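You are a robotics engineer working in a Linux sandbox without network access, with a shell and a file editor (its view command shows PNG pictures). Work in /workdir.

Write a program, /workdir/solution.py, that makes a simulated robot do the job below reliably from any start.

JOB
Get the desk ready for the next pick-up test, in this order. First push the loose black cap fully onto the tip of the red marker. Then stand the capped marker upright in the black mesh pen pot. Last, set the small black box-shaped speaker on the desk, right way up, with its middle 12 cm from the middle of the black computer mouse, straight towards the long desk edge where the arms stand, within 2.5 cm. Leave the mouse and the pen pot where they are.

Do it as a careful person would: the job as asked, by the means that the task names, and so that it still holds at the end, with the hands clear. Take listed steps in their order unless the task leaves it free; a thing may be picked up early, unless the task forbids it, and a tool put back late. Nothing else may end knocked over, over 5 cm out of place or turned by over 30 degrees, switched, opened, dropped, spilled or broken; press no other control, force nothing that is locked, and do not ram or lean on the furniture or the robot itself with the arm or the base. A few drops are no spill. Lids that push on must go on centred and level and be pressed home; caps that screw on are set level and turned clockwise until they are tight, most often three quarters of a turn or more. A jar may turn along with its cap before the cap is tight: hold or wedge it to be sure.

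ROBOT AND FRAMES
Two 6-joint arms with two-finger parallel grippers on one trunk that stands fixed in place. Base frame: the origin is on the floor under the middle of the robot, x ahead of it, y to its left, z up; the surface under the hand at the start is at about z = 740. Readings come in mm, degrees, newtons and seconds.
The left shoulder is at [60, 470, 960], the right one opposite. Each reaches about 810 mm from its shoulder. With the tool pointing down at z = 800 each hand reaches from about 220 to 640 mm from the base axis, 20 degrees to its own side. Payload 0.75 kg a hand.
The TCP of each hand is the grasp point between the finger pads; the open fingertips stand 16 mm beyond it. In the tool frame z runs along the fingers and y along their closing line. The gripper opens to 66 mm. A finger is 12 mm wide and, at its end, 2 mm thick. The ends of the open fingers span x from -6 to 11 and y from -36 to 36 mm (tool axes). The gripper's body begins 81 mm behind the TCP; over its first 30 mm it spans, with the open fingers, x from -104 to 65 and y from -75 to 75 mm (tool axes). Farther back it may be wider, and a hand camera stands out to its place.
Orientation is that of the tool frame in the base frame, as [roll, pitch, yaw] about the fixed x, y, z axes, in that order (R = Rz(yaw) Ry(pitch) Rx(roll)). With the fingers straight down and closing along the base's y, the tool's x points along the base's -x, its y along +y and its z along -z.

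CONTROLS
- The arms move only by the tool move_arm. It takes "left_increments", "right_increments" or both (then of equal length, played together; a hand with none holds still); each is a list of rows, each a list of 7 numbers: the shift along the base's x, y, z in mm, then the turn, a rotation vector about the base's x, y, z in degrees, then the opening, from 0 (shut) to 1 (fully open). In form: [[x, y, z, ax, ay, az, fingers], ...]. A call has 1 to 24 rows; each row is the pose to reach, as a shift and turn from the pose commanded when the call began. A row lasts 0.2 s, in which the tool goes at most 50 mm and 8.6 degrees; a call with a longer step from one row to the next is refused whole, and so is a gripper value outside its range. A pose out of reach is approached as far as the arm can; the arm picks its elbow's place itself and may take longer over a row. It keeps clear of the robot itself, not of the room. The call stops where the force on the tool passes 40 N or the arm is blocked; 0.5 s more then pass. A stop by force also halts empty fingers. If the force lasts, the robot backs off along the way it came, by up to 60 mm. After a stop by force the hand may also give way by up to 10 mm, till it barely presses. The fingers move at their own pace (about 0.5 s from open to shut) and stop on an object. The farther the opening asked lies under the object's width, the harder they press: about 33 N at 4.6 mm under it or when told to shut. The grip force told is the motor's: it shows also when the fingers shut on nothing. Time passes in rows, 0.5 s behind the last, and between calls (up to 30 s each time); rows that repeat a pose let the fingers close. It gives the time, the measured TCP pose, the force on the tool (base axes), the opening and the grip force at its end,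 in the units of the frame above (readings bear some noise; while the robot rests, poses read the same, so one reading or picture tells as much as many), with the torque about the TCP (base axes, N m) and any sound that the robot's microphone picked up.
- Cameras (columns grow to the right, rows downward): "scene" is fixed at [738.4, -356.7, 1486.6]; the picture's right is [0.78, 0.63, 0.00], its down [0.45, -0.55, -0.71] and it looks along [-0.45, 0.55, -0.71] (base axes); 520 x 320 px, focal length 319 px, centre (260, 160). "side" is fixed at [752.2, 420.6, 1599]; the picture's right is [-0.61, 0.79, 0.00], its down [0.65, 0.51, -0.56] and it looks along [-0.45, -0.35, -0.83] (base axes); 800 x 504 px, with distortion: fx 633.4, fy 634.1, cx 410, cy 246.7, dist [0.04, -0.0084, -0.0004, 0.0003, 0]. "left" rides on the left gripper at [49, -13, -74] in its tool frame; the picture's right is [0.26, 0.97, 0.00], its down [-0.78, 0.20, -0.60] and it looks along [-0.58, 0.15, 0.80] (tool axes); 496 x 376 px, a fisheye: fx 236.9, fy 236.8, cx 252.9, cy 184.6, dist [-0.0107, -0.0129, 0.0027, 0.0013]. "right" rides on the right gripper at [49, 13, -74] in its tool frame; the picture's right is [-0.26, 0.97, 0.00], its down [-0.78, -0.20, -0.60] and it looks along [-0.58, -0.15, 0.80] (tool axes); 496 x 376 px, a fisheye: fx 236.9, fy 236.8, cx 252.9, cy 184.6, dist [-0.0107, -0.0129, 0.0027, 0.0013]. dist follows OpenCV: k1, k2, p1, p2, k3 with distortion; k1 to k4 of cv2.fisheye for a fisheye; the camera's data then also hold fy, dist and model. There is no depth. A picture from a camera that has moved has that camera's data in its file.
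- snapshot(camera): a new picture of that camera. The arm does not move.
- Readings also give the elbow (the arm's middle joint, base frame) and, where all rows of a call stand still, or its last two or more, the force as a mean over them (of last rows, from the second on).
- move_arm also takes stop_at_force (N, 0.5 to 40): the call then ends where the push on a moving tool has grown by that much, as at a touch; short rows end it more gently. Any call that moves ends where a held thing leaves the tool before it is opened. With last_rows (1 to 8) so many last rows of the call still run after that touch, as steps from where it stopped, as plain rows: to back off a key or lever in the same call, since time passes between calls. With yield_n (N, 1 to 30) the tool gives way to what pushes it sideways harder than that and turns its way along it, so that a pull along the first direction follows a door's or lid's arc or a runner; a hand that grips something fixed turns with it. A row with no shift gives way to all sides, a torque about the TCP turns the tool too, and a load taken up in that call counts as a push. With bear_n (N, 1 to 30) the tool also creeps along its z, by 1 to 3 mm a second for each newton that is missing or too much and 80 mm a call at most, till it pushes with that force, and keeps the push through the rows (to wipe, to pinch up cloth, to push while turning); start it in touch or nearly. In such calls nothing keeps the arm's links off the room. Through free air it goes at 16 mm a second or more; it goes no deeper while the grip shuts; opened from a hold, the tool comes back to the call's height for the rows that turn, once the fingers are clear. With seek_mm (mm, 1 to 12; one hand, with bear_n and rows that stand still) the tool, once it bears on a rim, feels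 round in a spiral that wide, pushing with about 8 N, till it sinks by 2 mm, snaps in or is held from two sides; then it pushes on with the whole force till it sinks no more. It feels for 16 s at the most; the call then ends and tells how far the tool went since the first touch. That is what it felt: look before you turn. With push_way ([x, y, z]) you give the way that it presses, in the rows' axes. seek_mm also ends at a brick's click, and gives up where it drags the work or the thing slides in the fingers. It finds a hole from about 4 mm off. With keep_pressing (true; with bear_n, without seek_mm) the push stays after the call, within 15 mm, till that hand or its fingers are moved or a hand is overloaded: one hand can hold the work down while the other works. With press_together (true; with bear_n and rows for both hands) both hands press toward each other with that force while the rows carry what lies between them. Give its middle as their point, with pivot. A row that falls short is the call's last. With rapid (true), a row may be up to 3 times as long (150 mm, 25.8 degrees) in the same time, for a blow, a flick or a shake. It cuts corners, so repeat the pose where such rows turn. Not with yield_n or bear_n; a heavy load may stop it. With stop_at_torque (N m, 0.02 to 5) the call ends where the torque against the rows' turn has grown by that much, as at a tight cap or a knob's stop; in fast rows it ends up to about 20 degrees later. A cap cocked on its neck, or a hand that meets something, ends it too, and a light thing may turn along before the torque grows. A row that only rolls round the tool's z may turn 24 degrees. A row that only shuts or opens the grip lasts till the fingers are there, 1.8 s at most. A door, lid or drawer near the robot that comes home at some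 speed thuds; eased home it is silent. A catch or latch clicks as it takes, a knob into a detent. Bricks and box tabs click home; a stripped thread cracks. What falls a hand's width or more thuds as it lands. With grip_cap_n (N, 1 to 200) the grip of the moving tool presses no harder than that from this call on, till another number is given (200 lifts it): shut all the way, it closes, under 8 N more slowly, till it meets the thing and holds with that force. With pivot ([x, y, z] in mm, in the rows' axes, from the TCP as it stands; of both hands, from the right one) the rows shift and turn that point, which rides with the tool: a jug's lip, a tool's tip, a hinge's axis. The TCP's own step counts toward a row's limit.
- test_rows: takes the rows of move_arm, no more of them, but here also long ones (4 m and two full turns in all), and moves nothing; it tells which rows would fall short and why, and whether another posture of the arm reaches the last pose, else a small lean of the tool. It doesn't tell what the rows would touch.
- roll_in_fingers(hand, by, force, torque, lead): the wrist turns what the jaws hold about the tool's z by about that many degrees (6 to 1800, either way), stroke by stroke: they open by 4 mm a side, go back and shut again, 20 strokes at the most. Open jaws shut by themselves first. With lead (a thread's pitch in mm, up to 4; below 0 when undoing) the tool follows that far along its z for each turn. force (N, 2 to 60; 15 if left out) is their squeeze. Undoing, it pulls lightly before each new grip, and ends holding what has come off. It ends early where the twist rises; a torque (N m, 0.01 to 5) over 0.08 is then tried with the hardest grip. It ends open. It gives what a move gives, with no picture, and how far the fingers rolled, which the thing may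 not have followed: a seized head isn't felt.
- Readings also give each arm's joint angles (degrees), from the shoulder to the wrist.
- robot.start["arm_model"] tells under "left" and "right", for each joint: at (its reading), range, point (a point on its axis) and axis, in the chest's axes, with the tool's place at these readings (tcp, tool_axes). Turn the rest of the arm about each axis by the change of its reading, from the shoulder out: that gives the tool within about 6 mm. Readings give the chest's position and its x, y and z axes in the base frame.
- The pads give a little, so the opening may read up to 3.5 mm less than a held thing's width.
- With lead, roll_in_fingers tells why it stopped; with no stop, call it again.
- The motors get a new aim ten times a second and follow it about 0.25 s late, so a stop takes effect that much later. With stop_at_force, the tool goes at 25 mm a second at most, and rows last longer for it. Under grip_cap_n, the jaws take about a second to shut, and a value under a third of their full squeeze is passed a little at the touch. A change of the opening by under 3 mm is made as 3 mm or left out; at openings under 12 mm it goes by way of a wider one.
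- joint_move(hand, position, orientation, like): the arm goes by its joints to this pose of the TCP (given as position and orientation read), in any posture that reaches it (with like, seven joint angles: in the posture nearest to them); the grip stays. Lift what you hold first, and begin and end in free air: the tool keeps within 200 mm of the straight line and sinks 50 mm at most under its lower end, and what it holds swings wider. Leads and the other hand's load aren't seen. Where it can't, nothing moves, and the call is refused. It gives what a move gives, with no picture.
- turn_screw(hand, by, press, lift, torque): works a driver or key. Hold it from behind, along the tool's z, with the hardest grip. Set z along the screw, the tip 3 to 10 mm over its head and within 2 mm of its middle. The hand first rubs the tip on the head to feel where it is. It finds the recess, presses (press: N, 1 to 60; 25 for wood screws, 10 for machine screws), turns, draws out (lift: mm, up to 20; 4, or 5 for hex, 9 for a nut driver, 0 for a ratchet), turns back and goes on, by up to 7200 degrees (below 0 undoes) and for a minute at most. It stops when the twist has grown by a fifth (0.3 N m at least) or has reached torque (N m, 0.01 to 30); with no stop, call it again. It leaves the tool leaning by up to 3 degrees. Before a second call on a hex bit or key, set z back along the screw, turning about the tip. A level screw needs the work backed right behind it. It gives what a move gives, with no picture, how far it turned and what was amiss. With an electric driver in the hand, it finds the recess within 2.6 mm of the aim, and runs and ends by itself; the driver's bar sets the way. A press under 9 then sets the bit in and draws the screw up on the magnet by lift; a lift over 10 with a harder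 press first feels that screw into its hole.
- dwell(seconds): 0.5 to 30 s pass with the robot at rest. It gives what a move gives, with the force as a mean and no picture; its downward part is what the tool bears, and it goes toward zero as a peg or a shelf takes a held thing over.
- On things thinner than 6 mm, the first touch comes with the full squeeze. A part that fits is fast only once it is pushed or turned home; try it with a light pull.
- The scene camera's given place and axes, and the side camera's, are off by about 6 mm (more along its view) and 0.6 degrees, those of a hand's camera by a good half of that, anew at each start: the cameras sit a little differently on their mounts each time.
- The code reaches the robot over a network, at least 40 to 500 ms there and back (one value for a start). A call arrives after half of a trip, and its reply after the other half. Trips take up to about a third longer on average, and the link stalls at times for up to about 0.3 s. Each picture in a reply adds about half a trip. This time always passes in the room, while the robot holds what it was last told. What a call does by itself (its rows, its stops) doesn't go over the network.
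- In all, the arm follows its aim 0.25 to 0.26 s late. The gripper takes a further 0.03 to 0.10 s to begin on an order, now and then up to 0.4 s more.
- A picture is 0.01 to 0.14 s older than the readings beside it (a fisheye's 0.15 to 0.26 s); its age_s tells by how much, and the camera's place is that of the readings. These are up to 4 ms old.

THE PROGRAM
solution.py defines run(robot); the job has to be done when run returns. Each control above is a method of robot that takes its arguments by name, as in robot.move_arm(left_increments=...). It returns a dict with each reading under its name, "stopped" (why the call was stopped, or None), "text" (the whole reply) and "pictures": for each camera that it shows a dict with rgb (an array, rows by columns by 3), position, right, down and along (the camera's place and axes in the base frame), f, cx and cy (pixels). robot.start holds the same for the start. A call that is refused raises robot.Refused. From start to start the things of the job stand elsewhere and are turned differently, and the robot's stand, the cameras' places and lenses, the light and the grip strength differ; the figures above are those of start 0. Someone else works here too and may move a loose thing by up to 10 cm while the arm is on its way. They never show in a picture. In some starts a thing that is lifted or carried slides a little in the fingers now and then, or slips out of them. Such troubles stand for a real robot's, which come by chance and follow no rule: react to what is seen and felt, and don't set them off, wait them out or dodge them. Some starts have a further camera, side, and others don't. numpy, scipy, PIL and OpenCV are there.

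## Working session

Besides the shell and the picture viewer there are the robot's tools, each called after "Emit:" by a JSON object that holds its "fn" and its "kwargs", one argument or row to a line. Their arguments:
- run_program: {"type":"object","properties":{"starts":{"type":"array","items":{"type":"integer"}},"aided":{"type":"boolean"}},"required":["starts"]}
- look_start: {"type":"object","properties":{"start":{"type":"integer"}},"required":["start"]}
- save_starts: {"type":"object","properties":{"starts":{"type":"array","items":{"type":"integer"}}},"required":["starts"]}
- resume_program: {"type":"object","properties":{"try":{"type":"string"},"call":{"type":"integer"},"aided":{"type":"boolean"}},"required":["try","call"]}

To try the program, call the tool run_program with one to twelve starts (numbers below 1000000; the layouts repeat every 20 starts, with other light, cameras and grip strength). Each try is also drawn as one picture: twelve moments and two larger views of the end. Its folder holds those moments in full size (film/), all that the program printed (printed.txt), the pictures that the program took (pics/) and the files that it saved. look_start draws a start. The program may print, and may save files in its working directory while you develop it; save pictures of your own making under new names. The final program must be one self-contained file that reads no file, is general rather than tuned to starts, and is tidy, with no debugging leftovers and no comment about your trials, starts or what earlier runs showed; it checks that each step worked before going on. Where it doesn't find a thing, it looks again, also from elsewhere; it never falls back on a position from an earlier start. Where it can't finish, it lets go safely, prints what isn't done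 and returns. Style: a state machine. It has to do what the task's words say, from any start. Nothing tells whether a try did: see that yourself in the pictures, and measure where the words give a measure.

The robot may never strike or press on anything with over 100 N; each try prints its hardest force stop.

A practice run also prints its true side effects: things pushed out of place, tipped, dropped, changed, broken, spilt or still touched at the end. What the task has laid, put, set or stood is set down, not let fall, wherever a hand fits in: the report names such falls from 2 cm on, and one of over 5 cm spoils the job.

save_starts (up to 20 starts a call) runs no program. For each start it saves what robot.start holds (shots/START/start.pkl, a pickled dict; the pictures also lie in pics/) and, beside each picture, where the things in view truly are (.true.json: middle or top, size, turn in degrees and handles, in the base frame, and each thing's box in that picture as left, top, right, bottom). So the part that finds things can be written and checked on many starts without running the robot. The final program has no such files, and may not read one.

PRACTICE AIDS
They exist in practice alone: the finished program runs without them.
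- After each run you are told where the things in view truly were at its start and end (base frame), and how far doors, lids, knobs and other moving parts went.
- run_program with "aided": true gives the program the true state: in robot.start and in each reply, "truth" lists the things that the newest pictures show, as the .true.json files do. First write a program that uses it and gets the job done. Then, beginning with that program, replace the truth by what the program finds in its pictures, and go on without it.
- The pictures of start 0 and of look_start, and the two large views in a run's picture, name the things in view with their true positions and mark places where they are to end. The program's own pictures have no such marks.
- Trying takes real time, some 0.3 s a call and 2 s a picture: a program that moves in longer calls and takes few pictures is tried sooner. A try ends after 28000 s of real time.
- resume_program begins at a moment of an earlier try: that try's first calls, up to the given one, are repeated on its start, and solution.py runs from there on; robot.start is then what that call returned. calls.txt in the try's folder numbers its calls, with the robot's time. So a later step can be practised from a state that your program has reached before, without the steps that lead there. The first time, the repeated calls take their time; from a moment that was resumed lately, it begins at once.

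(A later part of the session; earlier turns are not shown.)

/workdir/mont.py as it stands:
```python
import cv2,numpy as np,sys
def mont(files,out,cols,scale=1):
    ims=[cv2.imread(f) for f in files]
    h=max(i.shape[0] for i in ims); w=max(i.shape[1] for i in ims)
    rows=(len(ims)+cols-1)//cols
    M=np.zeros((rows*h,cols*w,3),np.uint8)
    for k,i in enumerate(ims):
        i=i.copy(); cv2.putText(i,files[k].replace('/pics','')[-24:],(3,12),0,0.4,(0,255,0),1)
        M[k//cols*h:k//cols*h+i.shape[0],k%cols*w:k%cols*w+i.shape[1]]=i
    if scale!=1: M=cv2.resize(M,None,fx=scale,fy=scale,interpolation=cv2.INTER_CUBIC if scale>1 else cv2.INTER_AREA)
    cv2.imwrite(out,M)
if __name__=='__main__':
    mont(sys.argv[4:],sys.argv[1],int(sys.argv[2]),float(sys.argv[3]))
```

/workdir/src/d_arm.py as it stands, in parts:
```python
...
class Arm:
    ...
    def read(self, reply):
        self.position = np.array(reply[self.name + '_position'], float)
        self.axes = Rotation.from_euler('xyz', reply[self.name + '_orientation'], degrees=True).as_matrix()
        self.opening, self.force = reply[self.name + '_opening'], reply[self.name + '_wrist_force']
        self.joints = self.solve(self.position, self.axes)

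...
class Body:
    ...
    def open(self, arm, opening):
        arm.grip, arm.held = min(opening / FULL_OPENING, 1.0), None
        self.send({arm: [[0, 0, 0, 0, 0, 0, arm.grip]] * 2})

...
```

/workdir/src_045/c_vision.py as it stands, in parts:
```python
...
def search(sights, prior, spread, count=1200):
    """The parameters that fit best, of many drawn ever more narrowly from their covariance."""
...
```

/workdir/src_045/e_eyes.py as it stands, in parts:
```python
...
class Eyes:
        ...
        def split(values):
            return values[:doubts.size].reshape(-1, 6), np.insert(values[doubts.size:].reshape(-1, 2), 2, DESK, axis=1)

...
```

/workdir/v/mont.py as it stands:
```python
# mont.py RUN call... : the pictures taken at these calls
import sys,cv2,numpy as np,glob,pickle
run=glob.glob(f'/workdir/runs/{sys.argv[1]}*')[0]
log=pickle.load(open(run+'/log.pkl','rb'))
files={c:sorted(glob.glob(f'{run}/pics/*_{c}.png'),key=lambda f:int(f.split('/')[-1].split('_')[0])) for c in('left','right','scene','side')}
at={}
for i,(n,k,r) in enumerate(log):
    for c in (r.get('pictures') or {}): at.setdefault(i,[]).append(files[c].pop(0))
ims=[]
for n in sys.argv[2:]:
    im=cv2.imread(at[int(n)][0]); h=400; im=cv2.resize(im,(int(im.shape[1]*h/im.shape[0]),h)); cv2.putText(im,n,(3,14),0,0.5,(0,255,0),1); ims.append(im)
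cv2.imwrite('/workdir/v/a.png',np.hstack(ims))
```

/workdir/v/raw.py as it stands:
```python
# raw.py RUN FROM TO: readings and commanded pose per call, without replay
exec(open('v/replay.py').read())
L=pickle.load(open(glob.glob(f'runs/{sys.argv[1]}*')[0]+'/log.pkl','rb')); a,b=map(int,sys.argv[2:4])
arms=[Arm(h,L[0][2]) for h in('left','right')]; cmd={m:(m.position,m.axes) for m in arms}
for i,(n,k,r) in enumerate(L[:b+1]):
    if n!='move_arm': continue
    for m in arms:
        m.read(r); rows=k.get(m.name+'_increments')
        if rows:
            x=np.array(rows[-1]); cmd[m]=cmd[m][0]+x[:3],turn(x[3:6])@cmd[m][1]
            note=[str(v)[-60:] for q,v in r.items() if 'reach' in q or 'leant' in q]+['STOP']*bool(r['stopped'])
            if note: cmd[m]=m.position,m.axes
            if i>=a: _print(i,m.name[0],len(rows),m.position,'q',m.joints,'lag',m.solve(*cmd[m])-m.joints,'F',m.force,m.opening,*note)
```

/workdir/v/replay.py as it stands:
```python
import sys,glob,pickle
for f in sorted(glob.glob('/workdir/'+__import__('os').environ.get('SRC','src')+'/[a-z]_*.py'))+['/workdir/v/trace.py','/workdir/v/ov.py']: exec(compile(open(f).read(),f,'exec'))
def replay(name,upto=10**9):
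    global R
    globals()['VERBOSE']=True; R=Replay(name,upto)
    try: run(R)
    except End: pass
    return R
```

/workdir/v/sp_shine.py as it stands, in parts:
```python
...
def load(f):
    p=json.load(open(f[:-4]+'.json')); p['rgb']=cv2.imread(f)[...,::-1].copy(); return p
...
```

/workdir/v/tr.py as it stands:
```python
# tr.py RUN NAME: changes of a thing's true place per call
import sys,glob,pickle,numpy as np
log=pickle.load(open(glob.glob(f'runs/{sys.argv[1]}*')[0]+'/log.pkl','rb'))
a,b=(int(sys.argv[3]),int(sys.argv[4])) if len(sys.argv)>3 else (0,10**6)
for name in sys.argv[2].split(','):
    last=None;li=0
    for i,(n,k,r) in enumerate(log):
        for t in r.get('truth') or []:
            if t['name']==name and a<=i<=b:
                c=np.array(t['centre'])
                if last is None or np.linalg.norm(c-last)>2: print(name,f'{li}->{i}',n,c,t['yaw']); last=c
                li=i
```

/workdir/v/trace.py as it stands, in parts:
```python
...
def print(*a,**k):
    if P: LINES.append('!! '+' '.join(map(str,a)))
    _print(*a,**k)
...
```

```bash
cd /workdir; head -32 runs/045_start81/trace.txt | cut -c1-190; echo; grep -v "look\|stroke\|squeeze" runs/045_start93/trace.txt | sed -n '/take speaker/,$p' | head -40 | cut -c1-190; python3 v/tr.py 045_start93 'small speaker,pen pot' | head -20
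```

```text
[0 0s]    seen mou [505. -85.] h2 s1.45 e[ 0. -1.] | pot [439.  77.] h0 s1.20 e[ 2. -2.] | spe [647. 110.] h168 s1.54 e[ 1. -3.] | mar [415.  -1.] h-0 s2.09 e[ 2. -1.] | cap [501. -22.] h-0 
[0 0s] == take marker right 8.3 (0, 15, -15, 30, -30, -42) ['left']
[5 9s]    seen mou 1.12 e2 | pot 0.88 e1 | spe 1.45 e2 | mar 1.60 e0 | cap 0.90 e2
[11 22s]    seen mou 0.75 e2 | pot 0.92 e2 | spe 1.46 e3 | mar 1.83 e1 | cap 0.91 e3
[11 22s]    close mar [417.  -5.] h-1 s0.98 e[ 4. -5.] z-2 skew [ 0.7 -2.6  0.8]
[16 30s]    seen mou 0.75 e2 | pot 0.81 e1 | spe 1.43 e2 | mar 1.60 e2 | cap 0.92 e2
!! fetch_parts: moved meanwhile: marker
[16 30s] == recover
[16 30s] == survey
[21 39s]    seen mou 0.82 e3 | pot 1.11 e5 | spe 1.49 e6 | mar 1.05 e5 | cap 0.92 e5
[27 53s]    seen mou 1.20 e2 | pot 0.74 e1 | spe 1.83 e2 | mar 0.74 e18 | cap 1.36 e2
[27 53s] == take marker left 8.4 (0, 15, -15, 30, -30, -42) ['left']
[32 65s]    seen mou 0.75 e3 | pot 0.90 e3 | spe 1.48 e1 | mar 1.51 e4 | cap 0.91 e2
[37 75s]    seen mou 0.75 e1 | pot 0.50 e1 | spe 0.99 e2 | mar 2.09 e2 | cap 0.93 e2
[37 75s]    close mar [313.  23.] h176 s0.61 e[-15.  -2.] z-1 skew [ 0.7 -0.1  0.8]
[42 83s]    seen mou 0.75 e1 | pot 0.68 e2 | spe 0.98 e3 | mar 1.09 e3 | cap 0.93 e3
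[42 83s]    close mar [309.  23.] h176 s0.62 e[-19.  -2.] z-1 skew [ 0.9 -0.5  0.9]
[51 99s]    touch -1.7 [1.2, -4.6, 10.9]
[53 102s]    shut left 10.1 32.7
[54 104s] == pass_on
[58 104s]    seen mou 0.74 e3 | pot 0.46 e2 | spe 0.97 e1 | cap 0.92 e2
[63 114s]    seen mou 0.73 e3 | pot 0.72 e3 | spe 0.98 e4 | cap 0.91 e3
[64 114s]    in_fingers [(0.11, array([-0.9,  0. , -0.2, -1.1, -0.2])), (0.36, array([ -0.1,   0.5,  -6.3, -54. ,   0.5]))]
!! pass_on: something is under the left hand
[65 120s] == recover
[66 122s] == survey
[70 122s]    seen mou 0.74 e2 | pot 0.86 e4 | spe 0.98 e2 | cap 1.42 e2
[77 140s]    seen mou 0.73 e7 | pot 0.78 e7 | spe 0.95 e6 | cap 0.90 e7
[82 150s]    seen mou 1.25 e7 | pot 0.50 e6 | spe 1.39 e6 | cap 1.39 e6
[82 150s] == pass_on
[87 163s]    seen mou 0.76 e8 | pot 0.73 e8 | spe 0.98 e8 | cap 0.92 e8
[92 172s]    seen mou 0.76 e7 | pot 0.75 e7 | spe 1.00 e7 | cap 0.92 e7

[165 281s] == take speaker left 9.6 (-43,) []
[170 292s]    seen mou 1.31 e3 | pot 0.92 e3 | spe 1.31 e3
[175 304s]    seen mou 1.01 e2 | spe 1.49 e1
[175 304s]    close spe [676. 130.] h148 s0.78 e[2. 0.] z-1 skew [ 1.2 -0.8  1.7]
[180 314s]    seen mou 1.22 e1 | spe 1.49 e1
[180 314s]    close spe [677. 128.] h149 s0.75 e[ 3. -2.] z1 skew [0.3 0.1 1.7]
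[192 345s]    touch -0.5 [-15.6, 6.4, 9.5]
[194 348s]    shut left 33.3 32.1
[195 352s] == place_speaker
[199 352s]    seen mou 1.25 e3
[205 366s]    seen mou 1.14 e2 | pot 0.49 e3
[206 366s]    in_fingers [(0.36, array([ 0.9, -0. ,  1.6,  4.8, -0. ])), (0.44, array([22.2, -2. , 11.1, -7. , -0.9]))]
[213 386s]    touch 2.6 [-15.6, 16.6, 9.8]
[218 394s]    in_fingers [(0.52, array([ 0.5, -7.7, -1.2, -6.3, -0.9])), (0.23, array([  1.9,  -8. , -13.9,  -1. ,   0.9]))]
[224 408s]    in_fingers [(0.43, array([ 0.1, -7.6, -1. , -4.5, -1.7])), (0.27, array([ -3.9,  -8.2, -17. ,   0.3,   1.5]))]
[229 420s]    in_fingers [(0.43, array([ 0.4, -7.6, -0.7, -4.4, -1.5])), (0.27, array([ -2.8,  -7.6, -16.2,   0. ,   2.1]))]
[235 432s]    in_fingers [(0.43, array([ 0.1, -7.5, -0.8, -5. , -1.2])), (0.28, array([ -2.3,  -7.5, -16. ,  -0.1,   2.5]))]
[241 445s]    in_fingers [(0.41, array([ 0.2, -7.6, -0.7, -4.1, -1.3])), (0.27, array([ -3.3,  -7.8, -16.4,   0.3,   1.8]))]
[249 461s]    in_fingers [(0.57, array([ 0.4, -7.6, -1.4, -6.7, -0.9])), (0.3, array([ -0.6,  -6.8, -14.9,  -0.9,   3.2]))]
[254 473s]    in_fingers [(0.54, array([ 0.4, -7.6, -1.1, -6.1, -1. ])), (0.32, array([ -0.8,  -6.9, -14.1,  -2.2,   3.2]))]
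[259 485s]    in_fingers [(0.44, array([ 0.3, -7.6, -0.8, -4.6, -1.2])), (0.28, array([ -2.9,  -7.7, -16.4,   0.2,   2.1]))]
[265 498s]    in_fingers [(0.51, array([ 0.6, -7.6, -1.2, -6.1, -1.1])), (0.28, array([ -0.1,  -7.2, -13.6,  -3. ,   2.6]))]
[270 511s]    in_fingers [(0.57, array([ 0.6, -7.5, -1.2, -6.2, -1.1])), (0.31, array([ -1. ,  -7. , -15.2,  -1.1,   3.2]))]
[276 531s] == survey
[280 531s]    facing SPEAKER 137 true -45.0 4
[280 531s]    seen mou 1.02 e2 | pot 0.48 e3 | spe 0.54 e57
!! survey: moved meanwhile: speaker
[280 531s] == recover
[280 531s] == survey
[286 543s]    facing SPEAKER 2 true -38.0 41
[286 543s]    seen mou 1.39 e1 | pot 0.81 e1 | spe 0.34 e457
[291 551s]    seen mou 1.77 e1 | pot 0.83 e0
[291 551s]    red_in True
[296 564s]    seen mou 1.76 e1 | pot 0.84 e0
[301 573s]    seen mou 1.37 e1 | pot 0.96 e1
[301 573s]    red_in True
[306 585s]    seen mou 1.35 e2 | pot 0.62 e3
[311 594s]    seen mou 1.78 e2 | pot 0.50 e3
[311 594s]    red_in True
[316 607s]    seen mou 1.22 e2 | pot 0.94 e3
small speaker 0->0 start [674. 130. 750.] -29.0
small speaker 193->194 move_arm [678. 127. 750.] -47.0
small speaker 194->195 move_arm [671. 128. 761.] -47.0
small speaker 199->200 move_arm [623.  18. 821.] -43.0
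small speaker 200->201 move_arm [550. -61. 799.] -43.0
small speaker 206->207 move_arm [547. -52. 763.] -43.0
small speaker 207->208 move_arm [548. -55. 764.] -44.0
small speaker 208->209 move_arm [549. -53. 758.] -43.0
small speaker 209->210 move_arm [549. -54. 754.] -43.0
small speaker 210->211 move_arm [548. -56. 752.] -43.0
small speaker 212->213 move_arm [551. -56. 751.] -43.0
small speaker 214->215 move_arm [554. -50. 751.] -44.0
small speaker 215->216 move_arm [549. -48. 754.] -44.0
small speaker 216->217 move_arm [552. -48. 765.] -44.0
small speaker 218->219 move_arm [556. -51. 765.] -44.0
small speaker 219->220 move_arm [554. -51. 754.] -45.0
small speaker 220->221 move_arm [553. -51. 760.] -44.0
small speaker 221->222 move_arm [553. -50. 770.] -44.0
small speaker 224->225 move_arm [554. -50. 758.] -45.0
small speaker 225->226 move_arm [554. -50. 751.] -44.0
```

```bash
cd /workdir && head -30 runs/045_start87/trace.txt | cut -c1-170; echo; grep "shut\|look\|stroke" runs/045_start91/trace.txt | cut -c1-100 | head -48
```

```text
[0 0s]    seen mou [ 454. -129.] h2 s1.70 e[ 2. -6.] | pot [355. 288.] h0 s1.16 e[ 0. -6.] | spe [522. 138.] h23 s1.44 e[ 1. -5.] | mar [414.  -6.] h0 s1.84 e[ 1. -6.] | 
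[0 0s] == take marker right 0.2 (28,) []
[5 9s]    seen mou 1.17 e8 | pot 1.05 e8 | spe 1.03 e7 | mar 1.43 e8 | cap 0.92 e7
[11 25s]    seen mou 0.89 e10 | pot 1.29 e11 | spe 1.46 e11 | mar 1.72 e10 | cap 0.95 e10
[11 25s]    close mar [422. -10.] h-4 s0.96 e[  9. -10.] z-5 skew [ 0.5 -8.   1.5]
[17 36s]    seen mou 1.08 e9 | pot 0.93 e11 | spe 0.96 e10 | mar 1.65 e10 | cap 0.60 e10
!! fetch_parts: moved meanwhile: marker
[17 36s] == recover
[18 42s] == survey
[22 42s]    seen mou 1.12 e9 | pot 0.93 e10 | spe 0.95 e10 | mar 1.68 e10 | cap 0.60 e10
[27 50s]    seen mou 1.13 e8 | pot 0.96 e8 | spe 1.90 e8 | mar 2.01 e8 | cap 0.93 e8
[33 63s]    seen mou 1.35 e5 | pot 1.01 e5 | spe 1.92 e5 | mar 1.25 e5 | cap 1.61 e5
[33 63s] == take marker right 3.4 (21,) []
[38 75s]    seen mou 1.34 e6 | pot 0.98 e7 | spe 1.42 e6 | mar 0.95 e6 | cap 0.54 e7
[44 89s]    seen mou 1.29 e8 | pot 0.72 e9 | spe 1.52 e8 | mar 1.71 e8 | cap 1.24 e8
[44 89s]    close mar [471.  24.] h-1 s0.98 e[ 8. -1.] z-3 skew [ 0.7 -7.7  1.9]
[52 104s]    seen mou 0.90 e6 | pot 0.72 e8 | spe 1.46 e7 | mar 1.44 e8 | cap 1.06 e7
[52 104s]    close mar [466.  22.] h-1 s0.99 e[ 3. -3.] z-7 skew [ 1.4 -5.9  1.9]
[63 124s]    touch 2.5 [5.5, 8.6, 8.0]
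[64 126s]    STOPPED stopped in row 4 (right hand): the force on the tool passed its limit at 40 N (the readings are from after the stop); the commanded pose is now the m
!! fetch_parts: stopped in row 4 (right hand): the force on the tool passed its limit at 40 N (the readings are from after the stop); the commanded pose is now the measur
[64 126s] == recover
[65 128s] == survey
[69 128s]    seen mou 0.90 e6 | pot 0.73 e7 | spe 1.49 e6 | mar 0.98 e9 | cap 1.17 e6
[74 136s]    seen mou 0.89 e5 | pot 0.79 e6 | spe 1.99 e5 | mar 1.23 e6 | cap 1.11 e5
[75 144s]    STOPPED stopped in row 7 (right hand): the force on the tool passed its limit at 40 N (the readings are from after the stop); the commanded pose is now the m
!! survey: stopped in row 7 (right hand): the force on the tool passed its limit at 40 N (the readings are from after the stop); the commanded pose is now the measured on
[75 144s] == recover
[75 144s] == survey
[79 144s]    seen mou 0.76 e5 | pot 0.79 e6 | spe 2.00 e5 | mar 1.30 e6 | cap 1.13 e5

[23 44s]    shut right 10.5 29.2
[49 87s]    shut left 11.5 29.2
[78 128s]    look 0.78 0.68 0.37 0.01 off [25.7  7.4 -3.9] t5.2 true d 26 dp [-2.6  4.5 -3.1] sk [ 1
[83 131s]    look 0.79 0.72 0.55 0.31 off [11.8  1.  -1.8] t2.4 true d 11 dp [-1.5  6.8 -2.4] sk [ 0
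[87 134s]    look 0.80 0.74 0.65 0.44 off [ 2.2  0.8 -1. ] t0.5 true d 1 dp [-2.4  6.6 -2.9] sk [ 0.
[93 138s]    look 0.70 0.76 0.61 0.53 off [-9.2  1.8 -0.7] t0.2 true d -9 dp [-3.2  6.7 -3.4] sk [ 0
[98 141s]    look 0.71 0.76 0.73 0.57 off [-8.5  1.2 -0. ] t0.8 true d -10 dp [-3.2  6.4 -3.3] sk [ 
[99 144s]    stroke -19 [-14.2   0.2  -0.9] [0.2, 4.7, -1.5]
[100 147s]    stroke -19 [-13.8  -1.1  -2. ] [4.2, 2.6, -1.7]
[101 150s]    stroke -19 [-13.6  -1.9  -2. ] [5.2, 3.9, -1.2]
[102 152s]    stroke -19 [-13.6  -1.4  -2.4] [-0.1, 7.5, 0.0]
[103 155s]    stroke -19 [-14.   -1.7  -1.5] [-4.8, 8.1, -0.3]
[104 157s]    stroke -19 [-14.3  -0.   -2. ] [6.6, 1.8, 0.0]
[105 159s]    stroke -7 [-7.7 -1.7 -2.7] [0.8, -2.2, -1.6]
[111 162s]    look 0.71 0.78 0.74 0.55 off [-8.4 -0.1 -0.4] t0.3 true d -8 dp [-3.1  6.5 -3.3] sk [ 
[112 165s]    stroke -19 [-13.8  -0.2  -0.8] [-4.6, 6.8, -1.5]
[113 168s]    stroke -19 [-13.9  -0.1  -1.3] [-3.7, 6.8, -1.0]
[114 171s]    stroke -19 [-13.8  -1.2  -1.4] [-4.2, 9.3, -0.4]
[115 173s]    stroke -19 [-14.    0.8  -2.3] [-4.9, 7.3, 0.1]
[116 176s]    stroke -19 [-13.7  -0.8  -0.8] [1.0, 4.4, -0.5]
[117 178s]    stroke -19 [-13.6   0.    0.3] [0.4, 5.2, -1.4]
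[118 180s]    stroke -7 [-7.7 -2.1 -1.3] [1.9, -2.3, -1.4]
[126 186s]    look 0.71 0.79 0.73 0.56 off [-8.7  0.4  0.4] t0.1 true d -10 dp [-3.1  6.4 -3.1] sk [
[127 189s]    stroke -19 [-13.8  -0.7  -1.1] [3.1, 4.7, -0.5]
[128 191s]    stroke -19 [-14.   -0.4  -2.9] [0.4, 6.2, 0.1]
[129 194s]    stroke -19 [-14.   -1.5  -1.6] [-6.2, 10.4, -0.7]
[130 196s]    stroke -19 [-14.   -1.2  -1.6] [-5.8, 10.3, 0.7]
[131 199s]    stroke -19 [-13.9  -0.8  -0.8] [4.5, 4.1, 0.5]
[132 202s]    stroke -19 [-13.8  -1.6  -0.9] [-5.6, 10.4, 1.0]
[133 203s]    stroke -7 [-8.5 -0.7 -2.5] [-5.5, 1.2, -1.2]
[138 206s]    look 0.71 0.80 0.76 0.54 off [-8.2  0.1  0.9] t0.4 true d -9 dp [-3.1  6.4 -3. ] sk [ 
[139 209s]    stroke -19 [-13.9  -0.3   0.6] [-5.0, 7.6, -1.1]
[140 211s]    stroke -19 [-14.2  -0.9  -1.5] [-4.1, 7.9, -0.9]
[141 214s]    stroke -19 [-14.   -0.9  -1.4] [-3.6, 9.4, -0.7]
[142 216s]    stroke -19 [-14.3  -0.2  -0.8] [0.1, 6.7, -0.1]
[143 219s]    stroke -19 [-14.1  -0.8  -2.7] [0.0, 7.1, -0.7]
[144 222s]    stroke -19 [-14.1  -1.9  -0.2] [-8.2, 11.0, -0.6]
[145 223s]    stroke -7 [-7.8 -1.9 -1.4] [-5.9, 1.8, -2.1]
[150 226s]    look 0.72 0.81 0.76 0.54 off [-8.5  0.7  0.3] t0.3 true d -9 dp [-3.3  6.5 -2.8] sk [ 
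[151 229s]    stroke -19 [-18.6   0.    0.4] [4.1, 0.2, -2.1]
[152 230s]    stroke -27 [-27.2   0.2   0.1] [2.0, 1.2, -2.5]
[159 237s]    look 0.50 0.67 0.82 0.41 off [-37.5   1.3  -0.3] t0.8 true d -38 dp [-3.6  6.4 -3.3] s
[237 352s]    shut right 44.5 29.1
```

```bash
cd /workdir && python3 v/tr.py 045_start81 'red marker' 0 90; SRC=src_045 python3 v/raw.py 045_start81 50 66 | cut -c1-180;  python3 v/mont.py 045_start81 41 57 62 64 && python3 -c "
import cv2,numpy as np
a=cv2.imread('/workdir/v/a.png'); w=a.shape[1]//2; cv2.imwrite('/workdir/v/a.png',np.vstack([a[:,:w],a[:,w:2*w]]))"
```

```text
red marker 0->0 start [413.   0. 746.] -90.0
red marker 11->12 move_arm [328.  25. 746.] -90.0
red marker 52->53 move_arm [328.  29. 747.] -90.0
red marker 53->54 move_arm [328.  29. 769.] -89.0
red marker 58->59 move_arm [341. 220. 782.] -66.0
red marker 64->65 move_arm [332. 224. 751.] -66.0
red marker 65->66 move_arm [330. 219. 831.] -68.0
red marker 70->71 move_arm [344. 198. 897.] -140.0
red marker 71->72 move_arm [346. 226. 838.] 153.0
red marker 72->73 move_arm [338. 228. 818.] 153.0
red marker 87->88 move_arm [331. 207. 823.] 152.0
50 l 2 [289.4  23.9 754.5] q [-62.4  45.5  79.8  -1.1  54.4 -57.6] lag [-0.1  1.5 -2.5 -0.2  0.8  0.3] F [-7.0, 15.1, 4.1] 18.7
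51 l 2 [290.   22.3 753.5] q [-62.4  45.6  79.8  -1.1  53.9 -57.6] lag [ 0.2  1.8 -1.6 -0.2  0.9  0.2] F [1.2, -4.6, 10.9] 18.7
52 l 2 [289.5  25.1 753.6] q [-62.4  45.6  79.9  -0.9  54.5 -57.6] lag [ 0.2 -0.8 -1.7 -0.4  1.2  0.3] F [3.7, -7.4, -7.2] 18.7
53 l 6 [289.1  25.2 754. ] q [-62.3  45.5  79.9  -1.3  54.6 -57.3] lag [ 0.1 -0.7 -1.7 -0.   1.1 -0. ] F [5.3, -11.4, -0.4] 10.1
54 l 4 [289.1  24.6 776.7] q [-62.3  43.   79.8  -1.4  57.1 -57.7] lag [ 0.2 -1.  -2.6 -0.3  1.7  0.4] F [0.5, -0.4, -9.2] 10.1
59 l 21 [304.9 201.5 794.2] q [-47.2  20.8 117.8  -1.2  40.6 -65.8] lag [ 0.2  1.8 -1.1 -0.8  0.3  1. ] F [0.6, 0.5, 5.6] 10.1
65 l 5 [290.4 200.4 757.8] q [-56.4  24.5 124.1  26.1  29.  -97.2] lag [ 0.   2.8 -1.4 -1.7 -0.3  1.5] F [1.7, -1.6, 23.6] 10.1
66 l 7 [290.1 197.1 838.8] q [-56.8  12.  122.   18.7  42.4 -87.6] lag [ 0.3 -0.3 -1.6 -1.   0.6  0.9] F [0.5, 1.1, -10.1] 10.1
```

View /workdir/v/a.png

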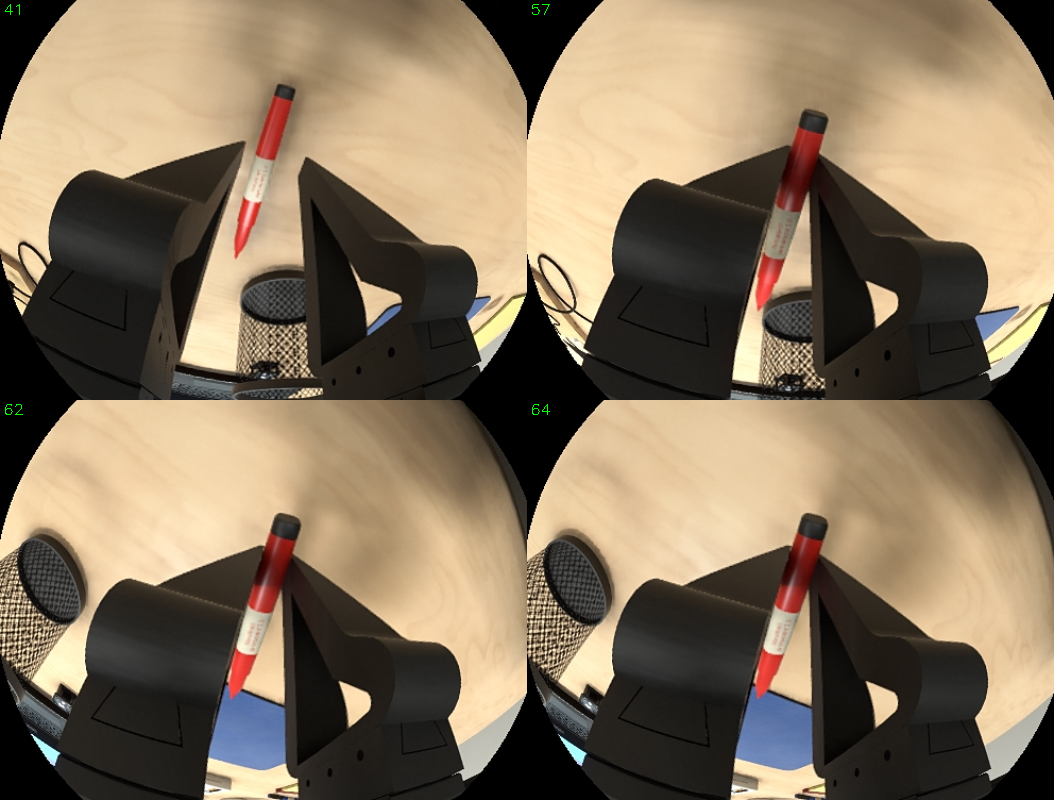

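```bash
cd /workdir && SRC=src_045 python3 v/raw.py 045_start93 211 245 | cut -c1-150 | awk 'NR<24';  python3 v/mont.py 045_start93 179 206 218 279 && python3 -c "
import cv2,numpy as np
a=cv2.imread('/workdir/v/a.png'); a=(255*(a/255.)**0.6).astype(np.uint8); w=a.shape[1]//2; cv2.imwrite('/workdir/v/a.png',np.vstack([a[:,:w],a[:,w:2*w]]))"; python3 v/tr.py 045_start93 'small speaker' 212 290 | awk '{printf "%s %s %s %s %s | ",$3,$5,$6,$7,$8}'
```

```text
211 l 5 [544.4 -49.2 761.1] q [-47.8  66.4  46.4   6.5  24.9 -10.3] lag [-0.4  1.3 -2.7  2.5  1.3 -2.4] F [3.0, -4.1, 4.2] 33.1
212 l 5 [545.7 -48.9 759.8] q [-47.6  66.7  46.2   6.4  24.6  -9.9] lag [-0.2  1.6 -2.7  2.9  1.3 -2.8] F [1.9, -4.2, 5.6] 33.1
213 l 9 [547.8 -49.5 759.6] q [-47.6  67.2  45.4   6.7  24.6 -10.5] lag [-0.2  1.6 -2.2  2.7  1.  -2.5] F [-15.6, 16.6, 9.8] 33.1
214 l 5 [546.3 -48.4 759.7] q [-47.7  66.7  46.2   7.4  24.5 -11.2] lag [-0.4  1.1 -2.6  1.9  2.  -1.5] F [18.1, -18.7, 1.0] 33.1
215 l 2 [546.8 -48.2 760. ] q [-47.7  66.7  46.2   8.1  24.5 -11.7] lag [-0.4  1.1 -2.6  1.2  2.  -0.9] F [7.2, -8.7, -1.0] 46.0
216 l 9 [542.1 -46.3 763. ] q [-47.8  65.7  47.    6.3  26.2 -10. ] lag [-0.3  0.1 -2.5  2.4  1.4 -2.3] F [4.3, -3.8, -2.3] 46.2
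217 l 5 [545.3 -46.7 773.3] q [-47.6  64.7  47.4   6.8  25.9  -9.9] lag [-0.2 -0.  -2.7  2.4  1.3 -2.2] F [-1.8, 3.2, -1.1] 46.2
219 l 13 [548.9 -49.5 773.3] q [-47.5  65.5  46.4   6.9  24.9 -10.3] lag [-0.3  1.5 -2.9  2.3  1.2 -2.2] F [2.7, -2.9, 4.8] 46.2
220 l 11 [546.9 -49.2 763.7] q [-44.3  66.5  46.8 -22.3  24.5  10.9] lag [-0.1  1.3 -2.9  3.4  0.9 -3.4] F [-1.1, -0.1, 4.8] 46.2
221 l 14 [546.2 -48.8 768.7] q [-47.6  65.7  46.4   6.   25.5  -9.5] lag [-0.6  0.8 -2.7  3.1  1.2 -3. ] F [-4.2, 6.4, 1.4] 46.2
222 l 5 [545.6 -48.5 779. ] q [-47.7  64.5  46.7   6.5  26.8 -10.1] lag [-0.4  0.1 -2.2  2.3  1.1 -2.2] F [8.6, -10.4, -1.2] 46.2
223 l 2 [545.2 -48.9 777.3] q [-47.7  64.5  47.1   6.2  26.   -9.6] lag [-0.1  0.1 -1.9  2.3  0.5 -2.2] F [10.0, -10.8, -0.7] 46.2
225 l 13 [546.8 -48.2 766.7] q [-47.5  65.7  47.2   6.3  24.1  -9.5] lag [-0.2  1.4 -2.8  3.1  1.1 -3. ] F [3.1, -4.4, 4.5] 46.2
226 l 14 [547.  -48.  759.7] q [-47.5  66.6  46.6   6.9  23.9 -10.1] lag [-0.5  1.3 -2.7  2.6  1.3 -2.5] F [-12.7, 15.0, 6.8] 46.2
227 l 2 [546.8 -49.1 765.6] q [-47.6  66.   46.7   6.4  24.3  -9.6] lag [-0.5 -1.3 -3.   2.7  1.6 -2.6] F [7.1, -10.8, -10.5] 46.2
228 l 9 [546.4 -47.7 776.2] q [-47.6  64.5  47.3   6.6  25.5  -9.7] lag [-0.5  0.2 -2.1  2.4  1.5 -2.4] F [5.3, -7.5, -0.9] 46.2
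230 l 13 [545.2 -49.4 766.5] q [-47.7  65.7  47.    6.7  24.5 -10.1] lag [-0.4  1.4 -2.8  2.5  1.4 -2.5] F [1.6, -0.7, 4.3] 46.2
231 l 10 [546.7 -48.3 762.4] q [-44.3  66.4  47.  -21.7  24.4  10.7] lag [-0.1  1.5 -2.5  2.9  0.9 -3.3] F [2.5, -1.9, 5.4] 46.0
232 l 10 [544.6 -46.5 763.2] q [-47.6  65.8  47.2   6.6  25.1 -10.1] lag [-0.5  0.9 -2.9  2.5  1.4 -2.4] F [0.4, 1.5, 2.0] 46.2
233 l 6 [545.3 -48.7 778.5] q [-47.7  64.6  46.4   6.4  27.1 -10. ] lag [-0.4 -1.9 -2.2  2.2  0.5 -2. ] F [-1.1, 1.8, -8.3] 46.2
234 l 2 [543.7 -47.6 775.8] q [-47.7  64.3  47.6   6.1  26.1  -9.1] lag [-0.1 -1.6 -1.9  2.8  0.4 -2.7] F [19.3, -23.2, -9.2] 46.2
236 l 13 [546.6 -48.1 763.7] q [-47.5  66.1  46.8   6.5  24.3 -10. ] lag [-0.2  1.3 -2.5  3.1  0.9 -3. ] F [0.2, -2.3, 3.8] 46.2
237 l 9 [546.1 -50.3 759.6] q [-47.7  66.6  47.    7.   22.8 -10.4] lag [-0.4  1.7 -3.1  2.7  1.9 -2.7] F [-3.8, 3.6, 5.3] 46.0
0->212 [549. -56. 751.] -43.0 | 214->215 [554. -50. 751.] -44.0 | 215->216 [549. -48. 754.] -44.0 | 216->217 [552. -48. 765.] -44.0 | 218->219 [556. -51. 765.] -44.0 | 219->220 [554. -51. 754.] -45.0 | 220->221 [553. -51. 760.] -44.0 | 221->222 [553. -50. 770.] -44.0 | 224->225 [554. -50. 758.] -45.0 | 225->226 [554. -50. 751.] -44.0 | 226->227 [554. -51. 757.] -45.0 | 227->228 [553. -49. 768.] -45.0 | 229->230 [552. -51. 758.] -44.0 | 230->231 [554. -50. 752.] -45.0 | 231->232 [552. -48. 754.] -44.0 | 232->233 [552. -50. 770.] -44.0 | 233->234 [551. -49. 767.] -45.0 | 235->236 [554. -50. 755.] -44.0 | 236->237 [553. -52. 751.] -45.0 | 237->238 [552. -50. 751.] -45.0 | 238->239 [552. -47. 762.] -44.0 | 239->240 [553. -49. 768.] -45.0 | 241->242 [553. -52. 757.] -45.0 | 242->243 [555. -51. 753.] -45.0 | 243->244 [553. -50. 755.] -44.0 | 244->245 [550. -49. 764.] -45.0 | 245->246 [553. -50.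 770.] -44.0 | 247->248 [551. -49. 765.] -45.0 | 249->250 [553. -52. 756.] -45.0 | 250->251 [553. -53. 751.] -45.0 | 251->252 [553. -50. 751.] -44.0 | 252->253 [552. -48. 764.] -44.0 | 254->255 [556. -51. 760.] -44.0 | 255->256 [555. -51. 753.] -45.0 | 256->257 [552. -50. 753.] -44.0 | 257->258 [552. -50. 768.] -44.0 | 259->260 [553. -52. 758.] -45.0 | 260->261 [553. -52. 752.] -45.0 | 261->262 [552. -49. 751.] -44.0 | 262->263 [554. -47. 765.] -44.0 | 263->264 [551. -50. 764.] -44.0 | 265->266 [555. -53. 762.] -45.0 | 266->267 [554. -52. 753.] -45.0 | 267->268 [553. -51. 757.] -45.0 | 268->269 [550. -50. 765.] -45.0 | 270->271 [555. -54. 763.] -45.0 | 271->272 [555. -52. 755.] -44.0 | 272->273 [555. -51. 759.] -44.0 | 273->274 [561. -43. 758.] -44.0 | 274->275 [544. -27. 797.] -44.0 | 275->276 [538. -23. 808.] -45.0 | 280->281 [ 341. 262. 1029.] | 281->282 [ 342. 261. 1002.] | 286->287 [ 341. 262. 1000.] | 
```

View /workdir/v/a.png

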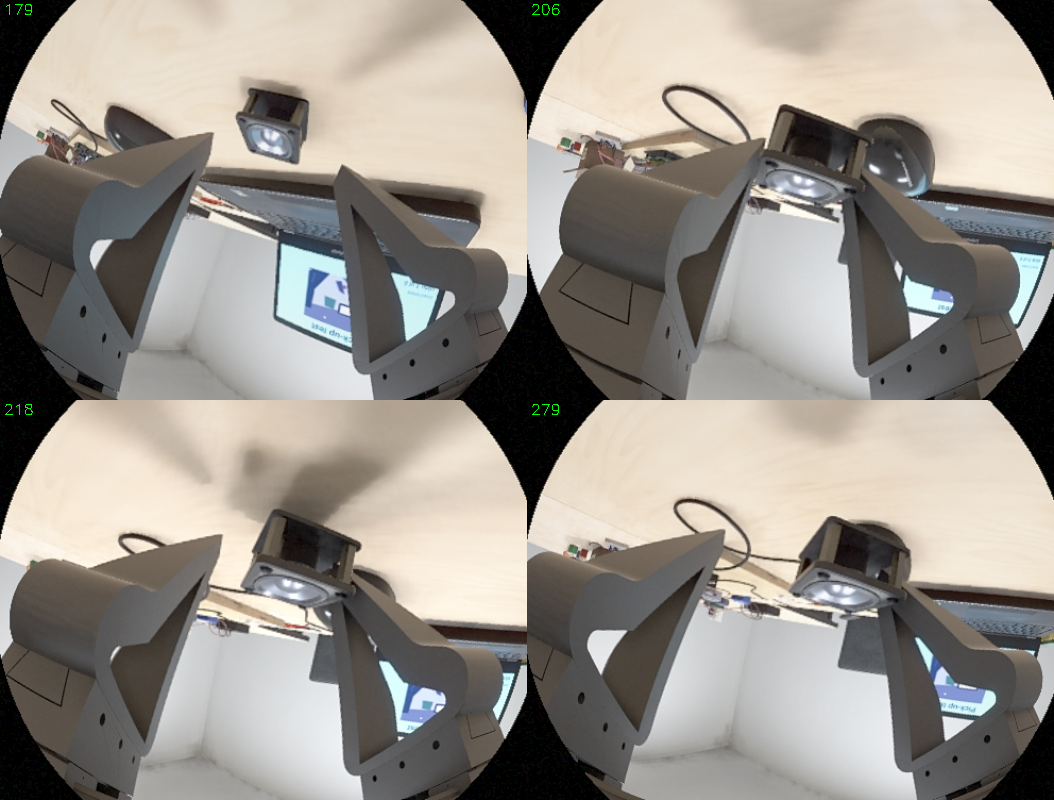

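```bash
cd /workdir && python3 - <<'E'
import glob,re,collections
rows=[]
for d in sorted(glob.glob('runs/04[0-5]*')):
    try: T=open(d+'/trace.txt').read().split('\n')
    except: continue
    cur=None
    for l in T:
        m=re.search(r'== take (\w+) (\w+) (\S+) \((.*?)\)',l)
        if m:
            cur=dict(d=d[5:8]+'_'+d[-2:],p=m[4][:8],n=0,t=0,w=None,arm=m[2][0],c=m[3]) if m[1]=='speaker' else None
            if cur: rows.append(cur)
        if not cur: continue
        m=re.search(r'shut \w+ (\S+)',l)
        if m: cur['w']=float(m[1])
        if 'touch' in l: cur['t']+=1
        if 'in_fingers' in l and cur['t']>=2: cur['n']+=1
        m=re.search(r'close spe .* h(\S+)',l)
G=collections.defaultdict(list)
for r in rows:
    if r['n']: G[r['p'],r['w']>40].append((r['n'],r['w']))
for k,v in sorted(G.items()): print(k,len(v),'hang:',[x for x in v if x[0]>1],'ok widths',sorted(x[1] for x in v if x[0]==1))
print([(r['d'],r['n']) for r in rows if r['n']>1])
E
python3 - <<'E'
import glob,re,collections
S=collections.defaultdict(list)
for d in sorted(glob.glob('/workdir/runs/04[0-5]*')):
    try: T=open(d+'/trace.txt').read().split('\n')
    except: continue
    st=None;name=None;t=0
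    for l in T:
        m=re.search(r'== (\w+) ?(\w*)',l)
        if m:
            st=m[1];t=0
            if st=='take': name=m[2]
        if 'touch' in l: t=1
        if 'in_fingers' in l and not t:
            s=max(float(x) for x in re.findall(r'\((-?[\d.]+), array',l))
            S[st+(name if st=='pass_on' else '')].append(s)
for k,v in S.items(): print(k,len(v),sorted(v)[:10])
E
```

```text
('-10,', False) 10 hang: [] ok widths [31.6, 31.8, 31.9, 31.9, 32.1, 32.4, 33.1, 33.1, 33.2, 33.2]
('-10, 5, ', False) 6 hang: [] ok widths [31.6, 32.6, 33.2, 33.4, 33.5, 34.4]
('-10, 5, ', True) 2 hang: [] ok widths [44.3, 45.0]
('-24,', False) 7 hang: [] ok widths [32.5, 32.9, 33.0, 33.1, 33.1, 33.2, 33.2]
('-24,', True) 1 hang: [] ok widths [44.5]
('-35,', False) 8 hang: [(6, 34.7), (4, 33.1)] ok widths [33.0, 33.1, 33.2, 33.3, 33.3, 33.7]
('-35,', True) 3 hang: [] ok widths [43.9, 44.2, 44.3]
('-43,', False) 16 hang: [(7, 33.2), (10, 33.3)] ok widths [33.1, 33.2, 33.2, 33.3, 33.4, 33.5, 33.6, 33.6, 33.9, 33.9, 34.0, 34.1, 34.1, 34.1]
('-43,', True) 4 hang: [] ok widths [44.3, 44.5, 44.6, 45.8]
('5,', False) 1 hang: [] ok widths [31.8]
[('041_41', 6), ('042_69', 7), ('044_81', 4), ('045_93', 10)]
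cap_marker 185 [0.44, 0.46, 0.54, 0.55, 0.59, 0.59, 0.6, 0.6, 0.61, 0.62]
stand_marker 47 [0.68, 0.72, 0.76, 0.77, 0.78, 0.79, 0.8, 0.81, 0.81, 0.81]
place_speaker 50 [0.44, 0.49, 0.51, 0.57, 0.58, 0.66, 0.68, 0.69, 0.71, 0.74]
pass_onspeaker 10 [0.69, 0.7, 0.76, 0.79, 0.79, 0.81, 0.83, 0.85, 0.91, 0.95]
pass_onmarker 15 [0.1, 0.36, 0.37, 0.48, 0.56, 0.58, 0.58, 0.64, 0.69, 0.69]
give_up 3 [0.58, 0.69, 0.81]
take 1 [0.66]
pass_oncap 1 [0.79]
```

```bash
cd /workdir && grep -n "grip_cap" -r src_027 src_035 keep_031.py dev 2>/dev/null | cut -c1-200 | head -12; ls dev | head -40; grep -h "shut .* 3[1-5]\.[0-9] " runs/0[0-3]*/trace.txt 2>/dev/null | awk '{print int($6/5)*5}' | sort -n | uniq -c; grep -c "" runs/03[2-9]*/trace.txt | tr '\n' ' ' | cut -c1-1500
```

```text
a1.py
a2.py
a3.py
a4.py
a5.py
arm.py
base.py
e1.py
e2.py
e3.py
e4.py
e5.py
e6.py
e7.py
e8.py
e9.py
geo.py
join.py
x1.py
x10.py
x11.py
x12.py
x13.py
x14.py
x15.py
x2.py
x3.py
x4.py
x5.py
x6.py
x7.py
x8.py
x9.py
     56 5
     45 10
      3 15
     74 20
    527 25
    576 30
runs/032_start20/trace.txt:262 runs/032_start24/trace.txt:149 runs/033_start21/trace.txt:142 runs/033_start22/trace.txt:107 runs/033_start23/trace.txt:216 runs/034_start23/trace.txt:207 runs/034_start25/trace.txt:108 runs/034_start28/trace.txt:135 runs/035_start40/trace.txt:94 runs/035_start41/trace.txt:203 runs/035_start42/trace.txt:73 runs/035_start44/trace.txt:89 runs/035_start46/trace.txt:272 runs/035_start47/trace.txt:84 runs/035_start49/trace.txt:74 runs/035_start51/trace.txt:72 runs/035_start52/trace.txt:131 runs/035_start53/trace.txt:74 runs/035_start54/trace.txt:126 runs/035_start57/trace.txt:95 runs/036_start41/trace.txt:84 runs/037_start46/trace.txt:83 runs/038_start42/trace.txt:209 runs/038_start46/trace.txt:216 runs/038_start47/trace.txt:218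 runs/038_start54/trace.txt:217 runs/039_start41/trace.txt:86 
```

```bash
cd /workdir && for d in runs/0[0-3]*; do n=$(grep -c "shut .* [34][0-9]\.[0-9] " $d/trace.txt 2>/dev/null); [ "${n:-0}" -gt 8 ] && echo $d $n $(wc -l < $d/trace.txt); done; d=$(for d in runs/0[0-3]*; do n=$(grep -c "shut .* [34][0-9]\.[0-9] [0-9]\.[0-9]" $d/trace.txt 2>/dev/null); [ "${n:-0}" -gt 8 ] && echo $d; done | head -1); echo $d; head -30 $d/trace.txt | cut -c1-160; ls v
```

```text
runs/019_start6 19 97
runs/019_start7 19 96
runs/021_start6 48 240
runs/021_start7 45 227
runs/022_start6 63 118
runs/023_start26 205 381
runs/023_start6 260 419
runs/024_start26 290 529
runs/024_start6 280 500
runs/026_start27 48 291
runs/026_start7 48 293
runs/027_start10 22 678
runs/032_start20 11 262
runs/038_start42 33 209
runs/038_start46 36 216
runs/038_start47 36 218
runs/038_start54 36 217
runs/019_start6
[0 0s]    seen mou [648. -64.] h2 s1.20 e[ 7. -5.] | pot [296. 277.] h0 s0.91 e[ 5. -3.] | spe [502. 210.] h104 s1.86 e[ 7. -4.] | mar [420.  45.] h-0 s1.83 e[ 
[4 17s]    close spe [497. 213.] h104 s0.92 e[ 2. -1.] z0 skew [ 0.4 -1.8 -0.3]
[6 19s]    close spe [496. 212.] h104 s0.90 e[ 1. -2.] z1 skew [-1.3 -0.8 -0.3]
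[10 24s]    touch -0.6 [-15.2, 9.1, 14.2]
[12 29s]    shut left 32.8 8.0
[16 35s]    touch -0.4 [3.0, -3.3, 9.5]
[22 43s]    close spe [483. 150.] h100 s0.92 e[ 3. -1.] z2 skew [ 1.  -0.5 -0.8]
[24 45s]    close spe [483. 151.] h100 s0.88 e[3. 0.] z2 skew [ 1.1 -0.1 -0.9]
[30 52s]    touch 2.2 [-11.2, 7.1, 14.0]
[32 57s]    shut left 34.3 8.6
[37 65s]    touch 3.1 [-15.0, 8.5, 11.7]
[43 76s]    close spe [478. 150.] h60 s0.85 e[-0.  2.] z-0 skew [ 0.7 -0.5 -1.2]
[45 78s]    close spe [479. 150.] h60 s0.84 e[1. 2.] z0 skew [ 0.2 -1.  -1.2]
[49 83s]    touch -0.4 [-9.4, 7.4, 14.1]
[51 87s]    shut left 44.5 8.4
[55 94s]    touch -1.5 [1.0, 0.7, 9.1]
[61 103s]    close spe [476. 143.] h18 s0.89 e[2. 1.] z1 skew [ 1.4 -0.3 -1.5]
[63 104s]    close spe [477. 144.] h17 s0.86 e[3. 2.] z1 skew [ 1.4 -0.5 -1.6]
[68 110s]    touch 1.8 [-10.2, 8.0, 13.1]
[70 115s]    shut left 45.6 8.1
[74 122s]    touch 3.5 [-13.7, 6.3, 12.4]
[81 133s]    close spe [480. 151.] h-20 s0.89 e[2. 2.] z-1 skew [ 0.5 -1.2 -1.7]
[83 134s]    close spe [481. 151.] h-20 s0.87 e[3. 2.] z-0 skew [ 0.2 -1.9 -1.7]
[86 138s]    touch 0.1 [-18.1, 15.7, 9.6]
[88 143s]    shut left 33.5 8.2
[93 154s]    touch 0.3 [-10.4, 8.1, 11.0]
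[99 162s]    close spe [481. 147.] h-110 s0.93 e[ 1. -1.] z2 skew [ 1.6 -0.9 -1.8]
[101 164s]    close spe [481. 148.] h-110 s0.83 e[ 1. -0.] z2 skew [ 1.5 -0.5 -1.9]
[105 169s]    touch 1.9 [-22.1, 12.1, 17.2]
[107 174s]    shut left 33.5 7.7
a.png
b.png
c.png
cl.py
creep.py
creep2.py
crop.py
ed.py
fine.py
jl.py
lib.py
mont.py
moves.py
o0.png
o1.png
o1.py
o2.py
o5.png
o7.png
ov.py
pl.py
q.py
raw.py
reach.py
replay.py
res.py
slide.py
slip.py
sp.py
sp_crop.py
sp_pics.py
sp_shine.py
stat1.py
stat2.py
stat3.py
stuck.py
t1.py
t2.py
t3.py
t4.py
t5.py
t6.py
t7.py
th2.py
touch.py
tr.py
trace.py
truehand.py
w1.py
w2.py
way.py
```

```bash
cd /workdir && cat > v/rock.py <<'E'
import pickle,glob,re,sys,numpy as np
from scipy.spatial.transform import Rotation as R
np.set_printoptions(precision=0,suppress=True,linewidth=200)
for name in sys.argv[1:]:
    d=glob.glob(f'runs/{name}*')[0]; L=pickle.load(open(d+'/log.pkl','rb')); T=open(d+'/trace.txt').read().split('\n')
    groups=[];cur=None
    for l in T:
        if 'touch' in l: cur=[int(l[1:].split()[0])]; groups.append(cur)
        elif '==' in l: cur=None
        elif 'in_fingers' in l and cur: cur.append(int(l[1:].split()[0]))
    for g in groups:
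        if len(g)<3: continue
        h='left' if 'left_increments' in L[g[0]][1] else 'right'
        ax=lambda i:R.from_euler('xyz',L[i][2][h+'_orientation'],degrees=True)
        A=ax(g[0]); y=A.as_matrix()[:,1]; B=np.array([y,np.cross(y,[0,0,1]),[0,0,1]]); z0=L[g[0]][2][h+'_position'][2]
        out=[]
        for a,b in zip(g[1:],g[2:]):
            i=a+2; out.append(f"{B@(ax(i)*A.inv()).as_rotvec(degrees=True)} dz{L[i][2][h+'_position'][2]-z0:.0f} F{L[i][2][h+'_wrist_force'][2]:.0f}")
        print(name,h,np.array(L[g[0]][2][h+'_position']),*out,sep='\n   ')
E
python3 v/rock.py 041_start41 042_start69 044_start81 045_start93 038_start42 038_start46 038_start47 038_start54 2>&1 | tr -s ' ' | tr '\n' ' ' | sed 's/ 0\([34][0-9]_\)/\n0\1/g' | cut -c1-330
```

```text
041_start41  left  [380. -97. 764.]  [ -0. -12. -1.] dz1 F-7  [-0. -2. 16.] dz23 F5  [ 0. 12. 0.] dz2 F5  [ -0. 0. -20.] dz-2 F-7  [13. -0. -0.] dz-5 F7
042_start69  right  [ 483. -136. 764.]  [22. 1. -0.] dz7 F7  [ 0. -11. 0.] dz-0 F7  [-1. 0. 20.] dz-4 F-8  [-1. 13. -0.] dz-2 F-3  [ 0. 0. -20.] dz-4 F6  [12. 1. -0.] dz-4 F5
044_start81  left  [378. -94. 765.]  [ -1. -12. -1.] dz-1 F4  [-0. 12. -0.] dz0 F8  [ -1. 0. -20.] dz-6 F-7
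045_start93  left  [548. -50. 760.]  [ 0. -12. -1.] dz4 F5  [-0. 0. -0.] dz0 F7  [ 0. -12. -1.] dz3 F5  [-1. 0. -0.] dz0 F5  [ -0. -12. -1.] dz3 F5  [-0. 0. -0.] dz0 F4  [ -0. -12. -1.] dz3 F7  [-0. 0. -1.] dz0 F3  [ 0. -12. -1.] dz3 F4 
```

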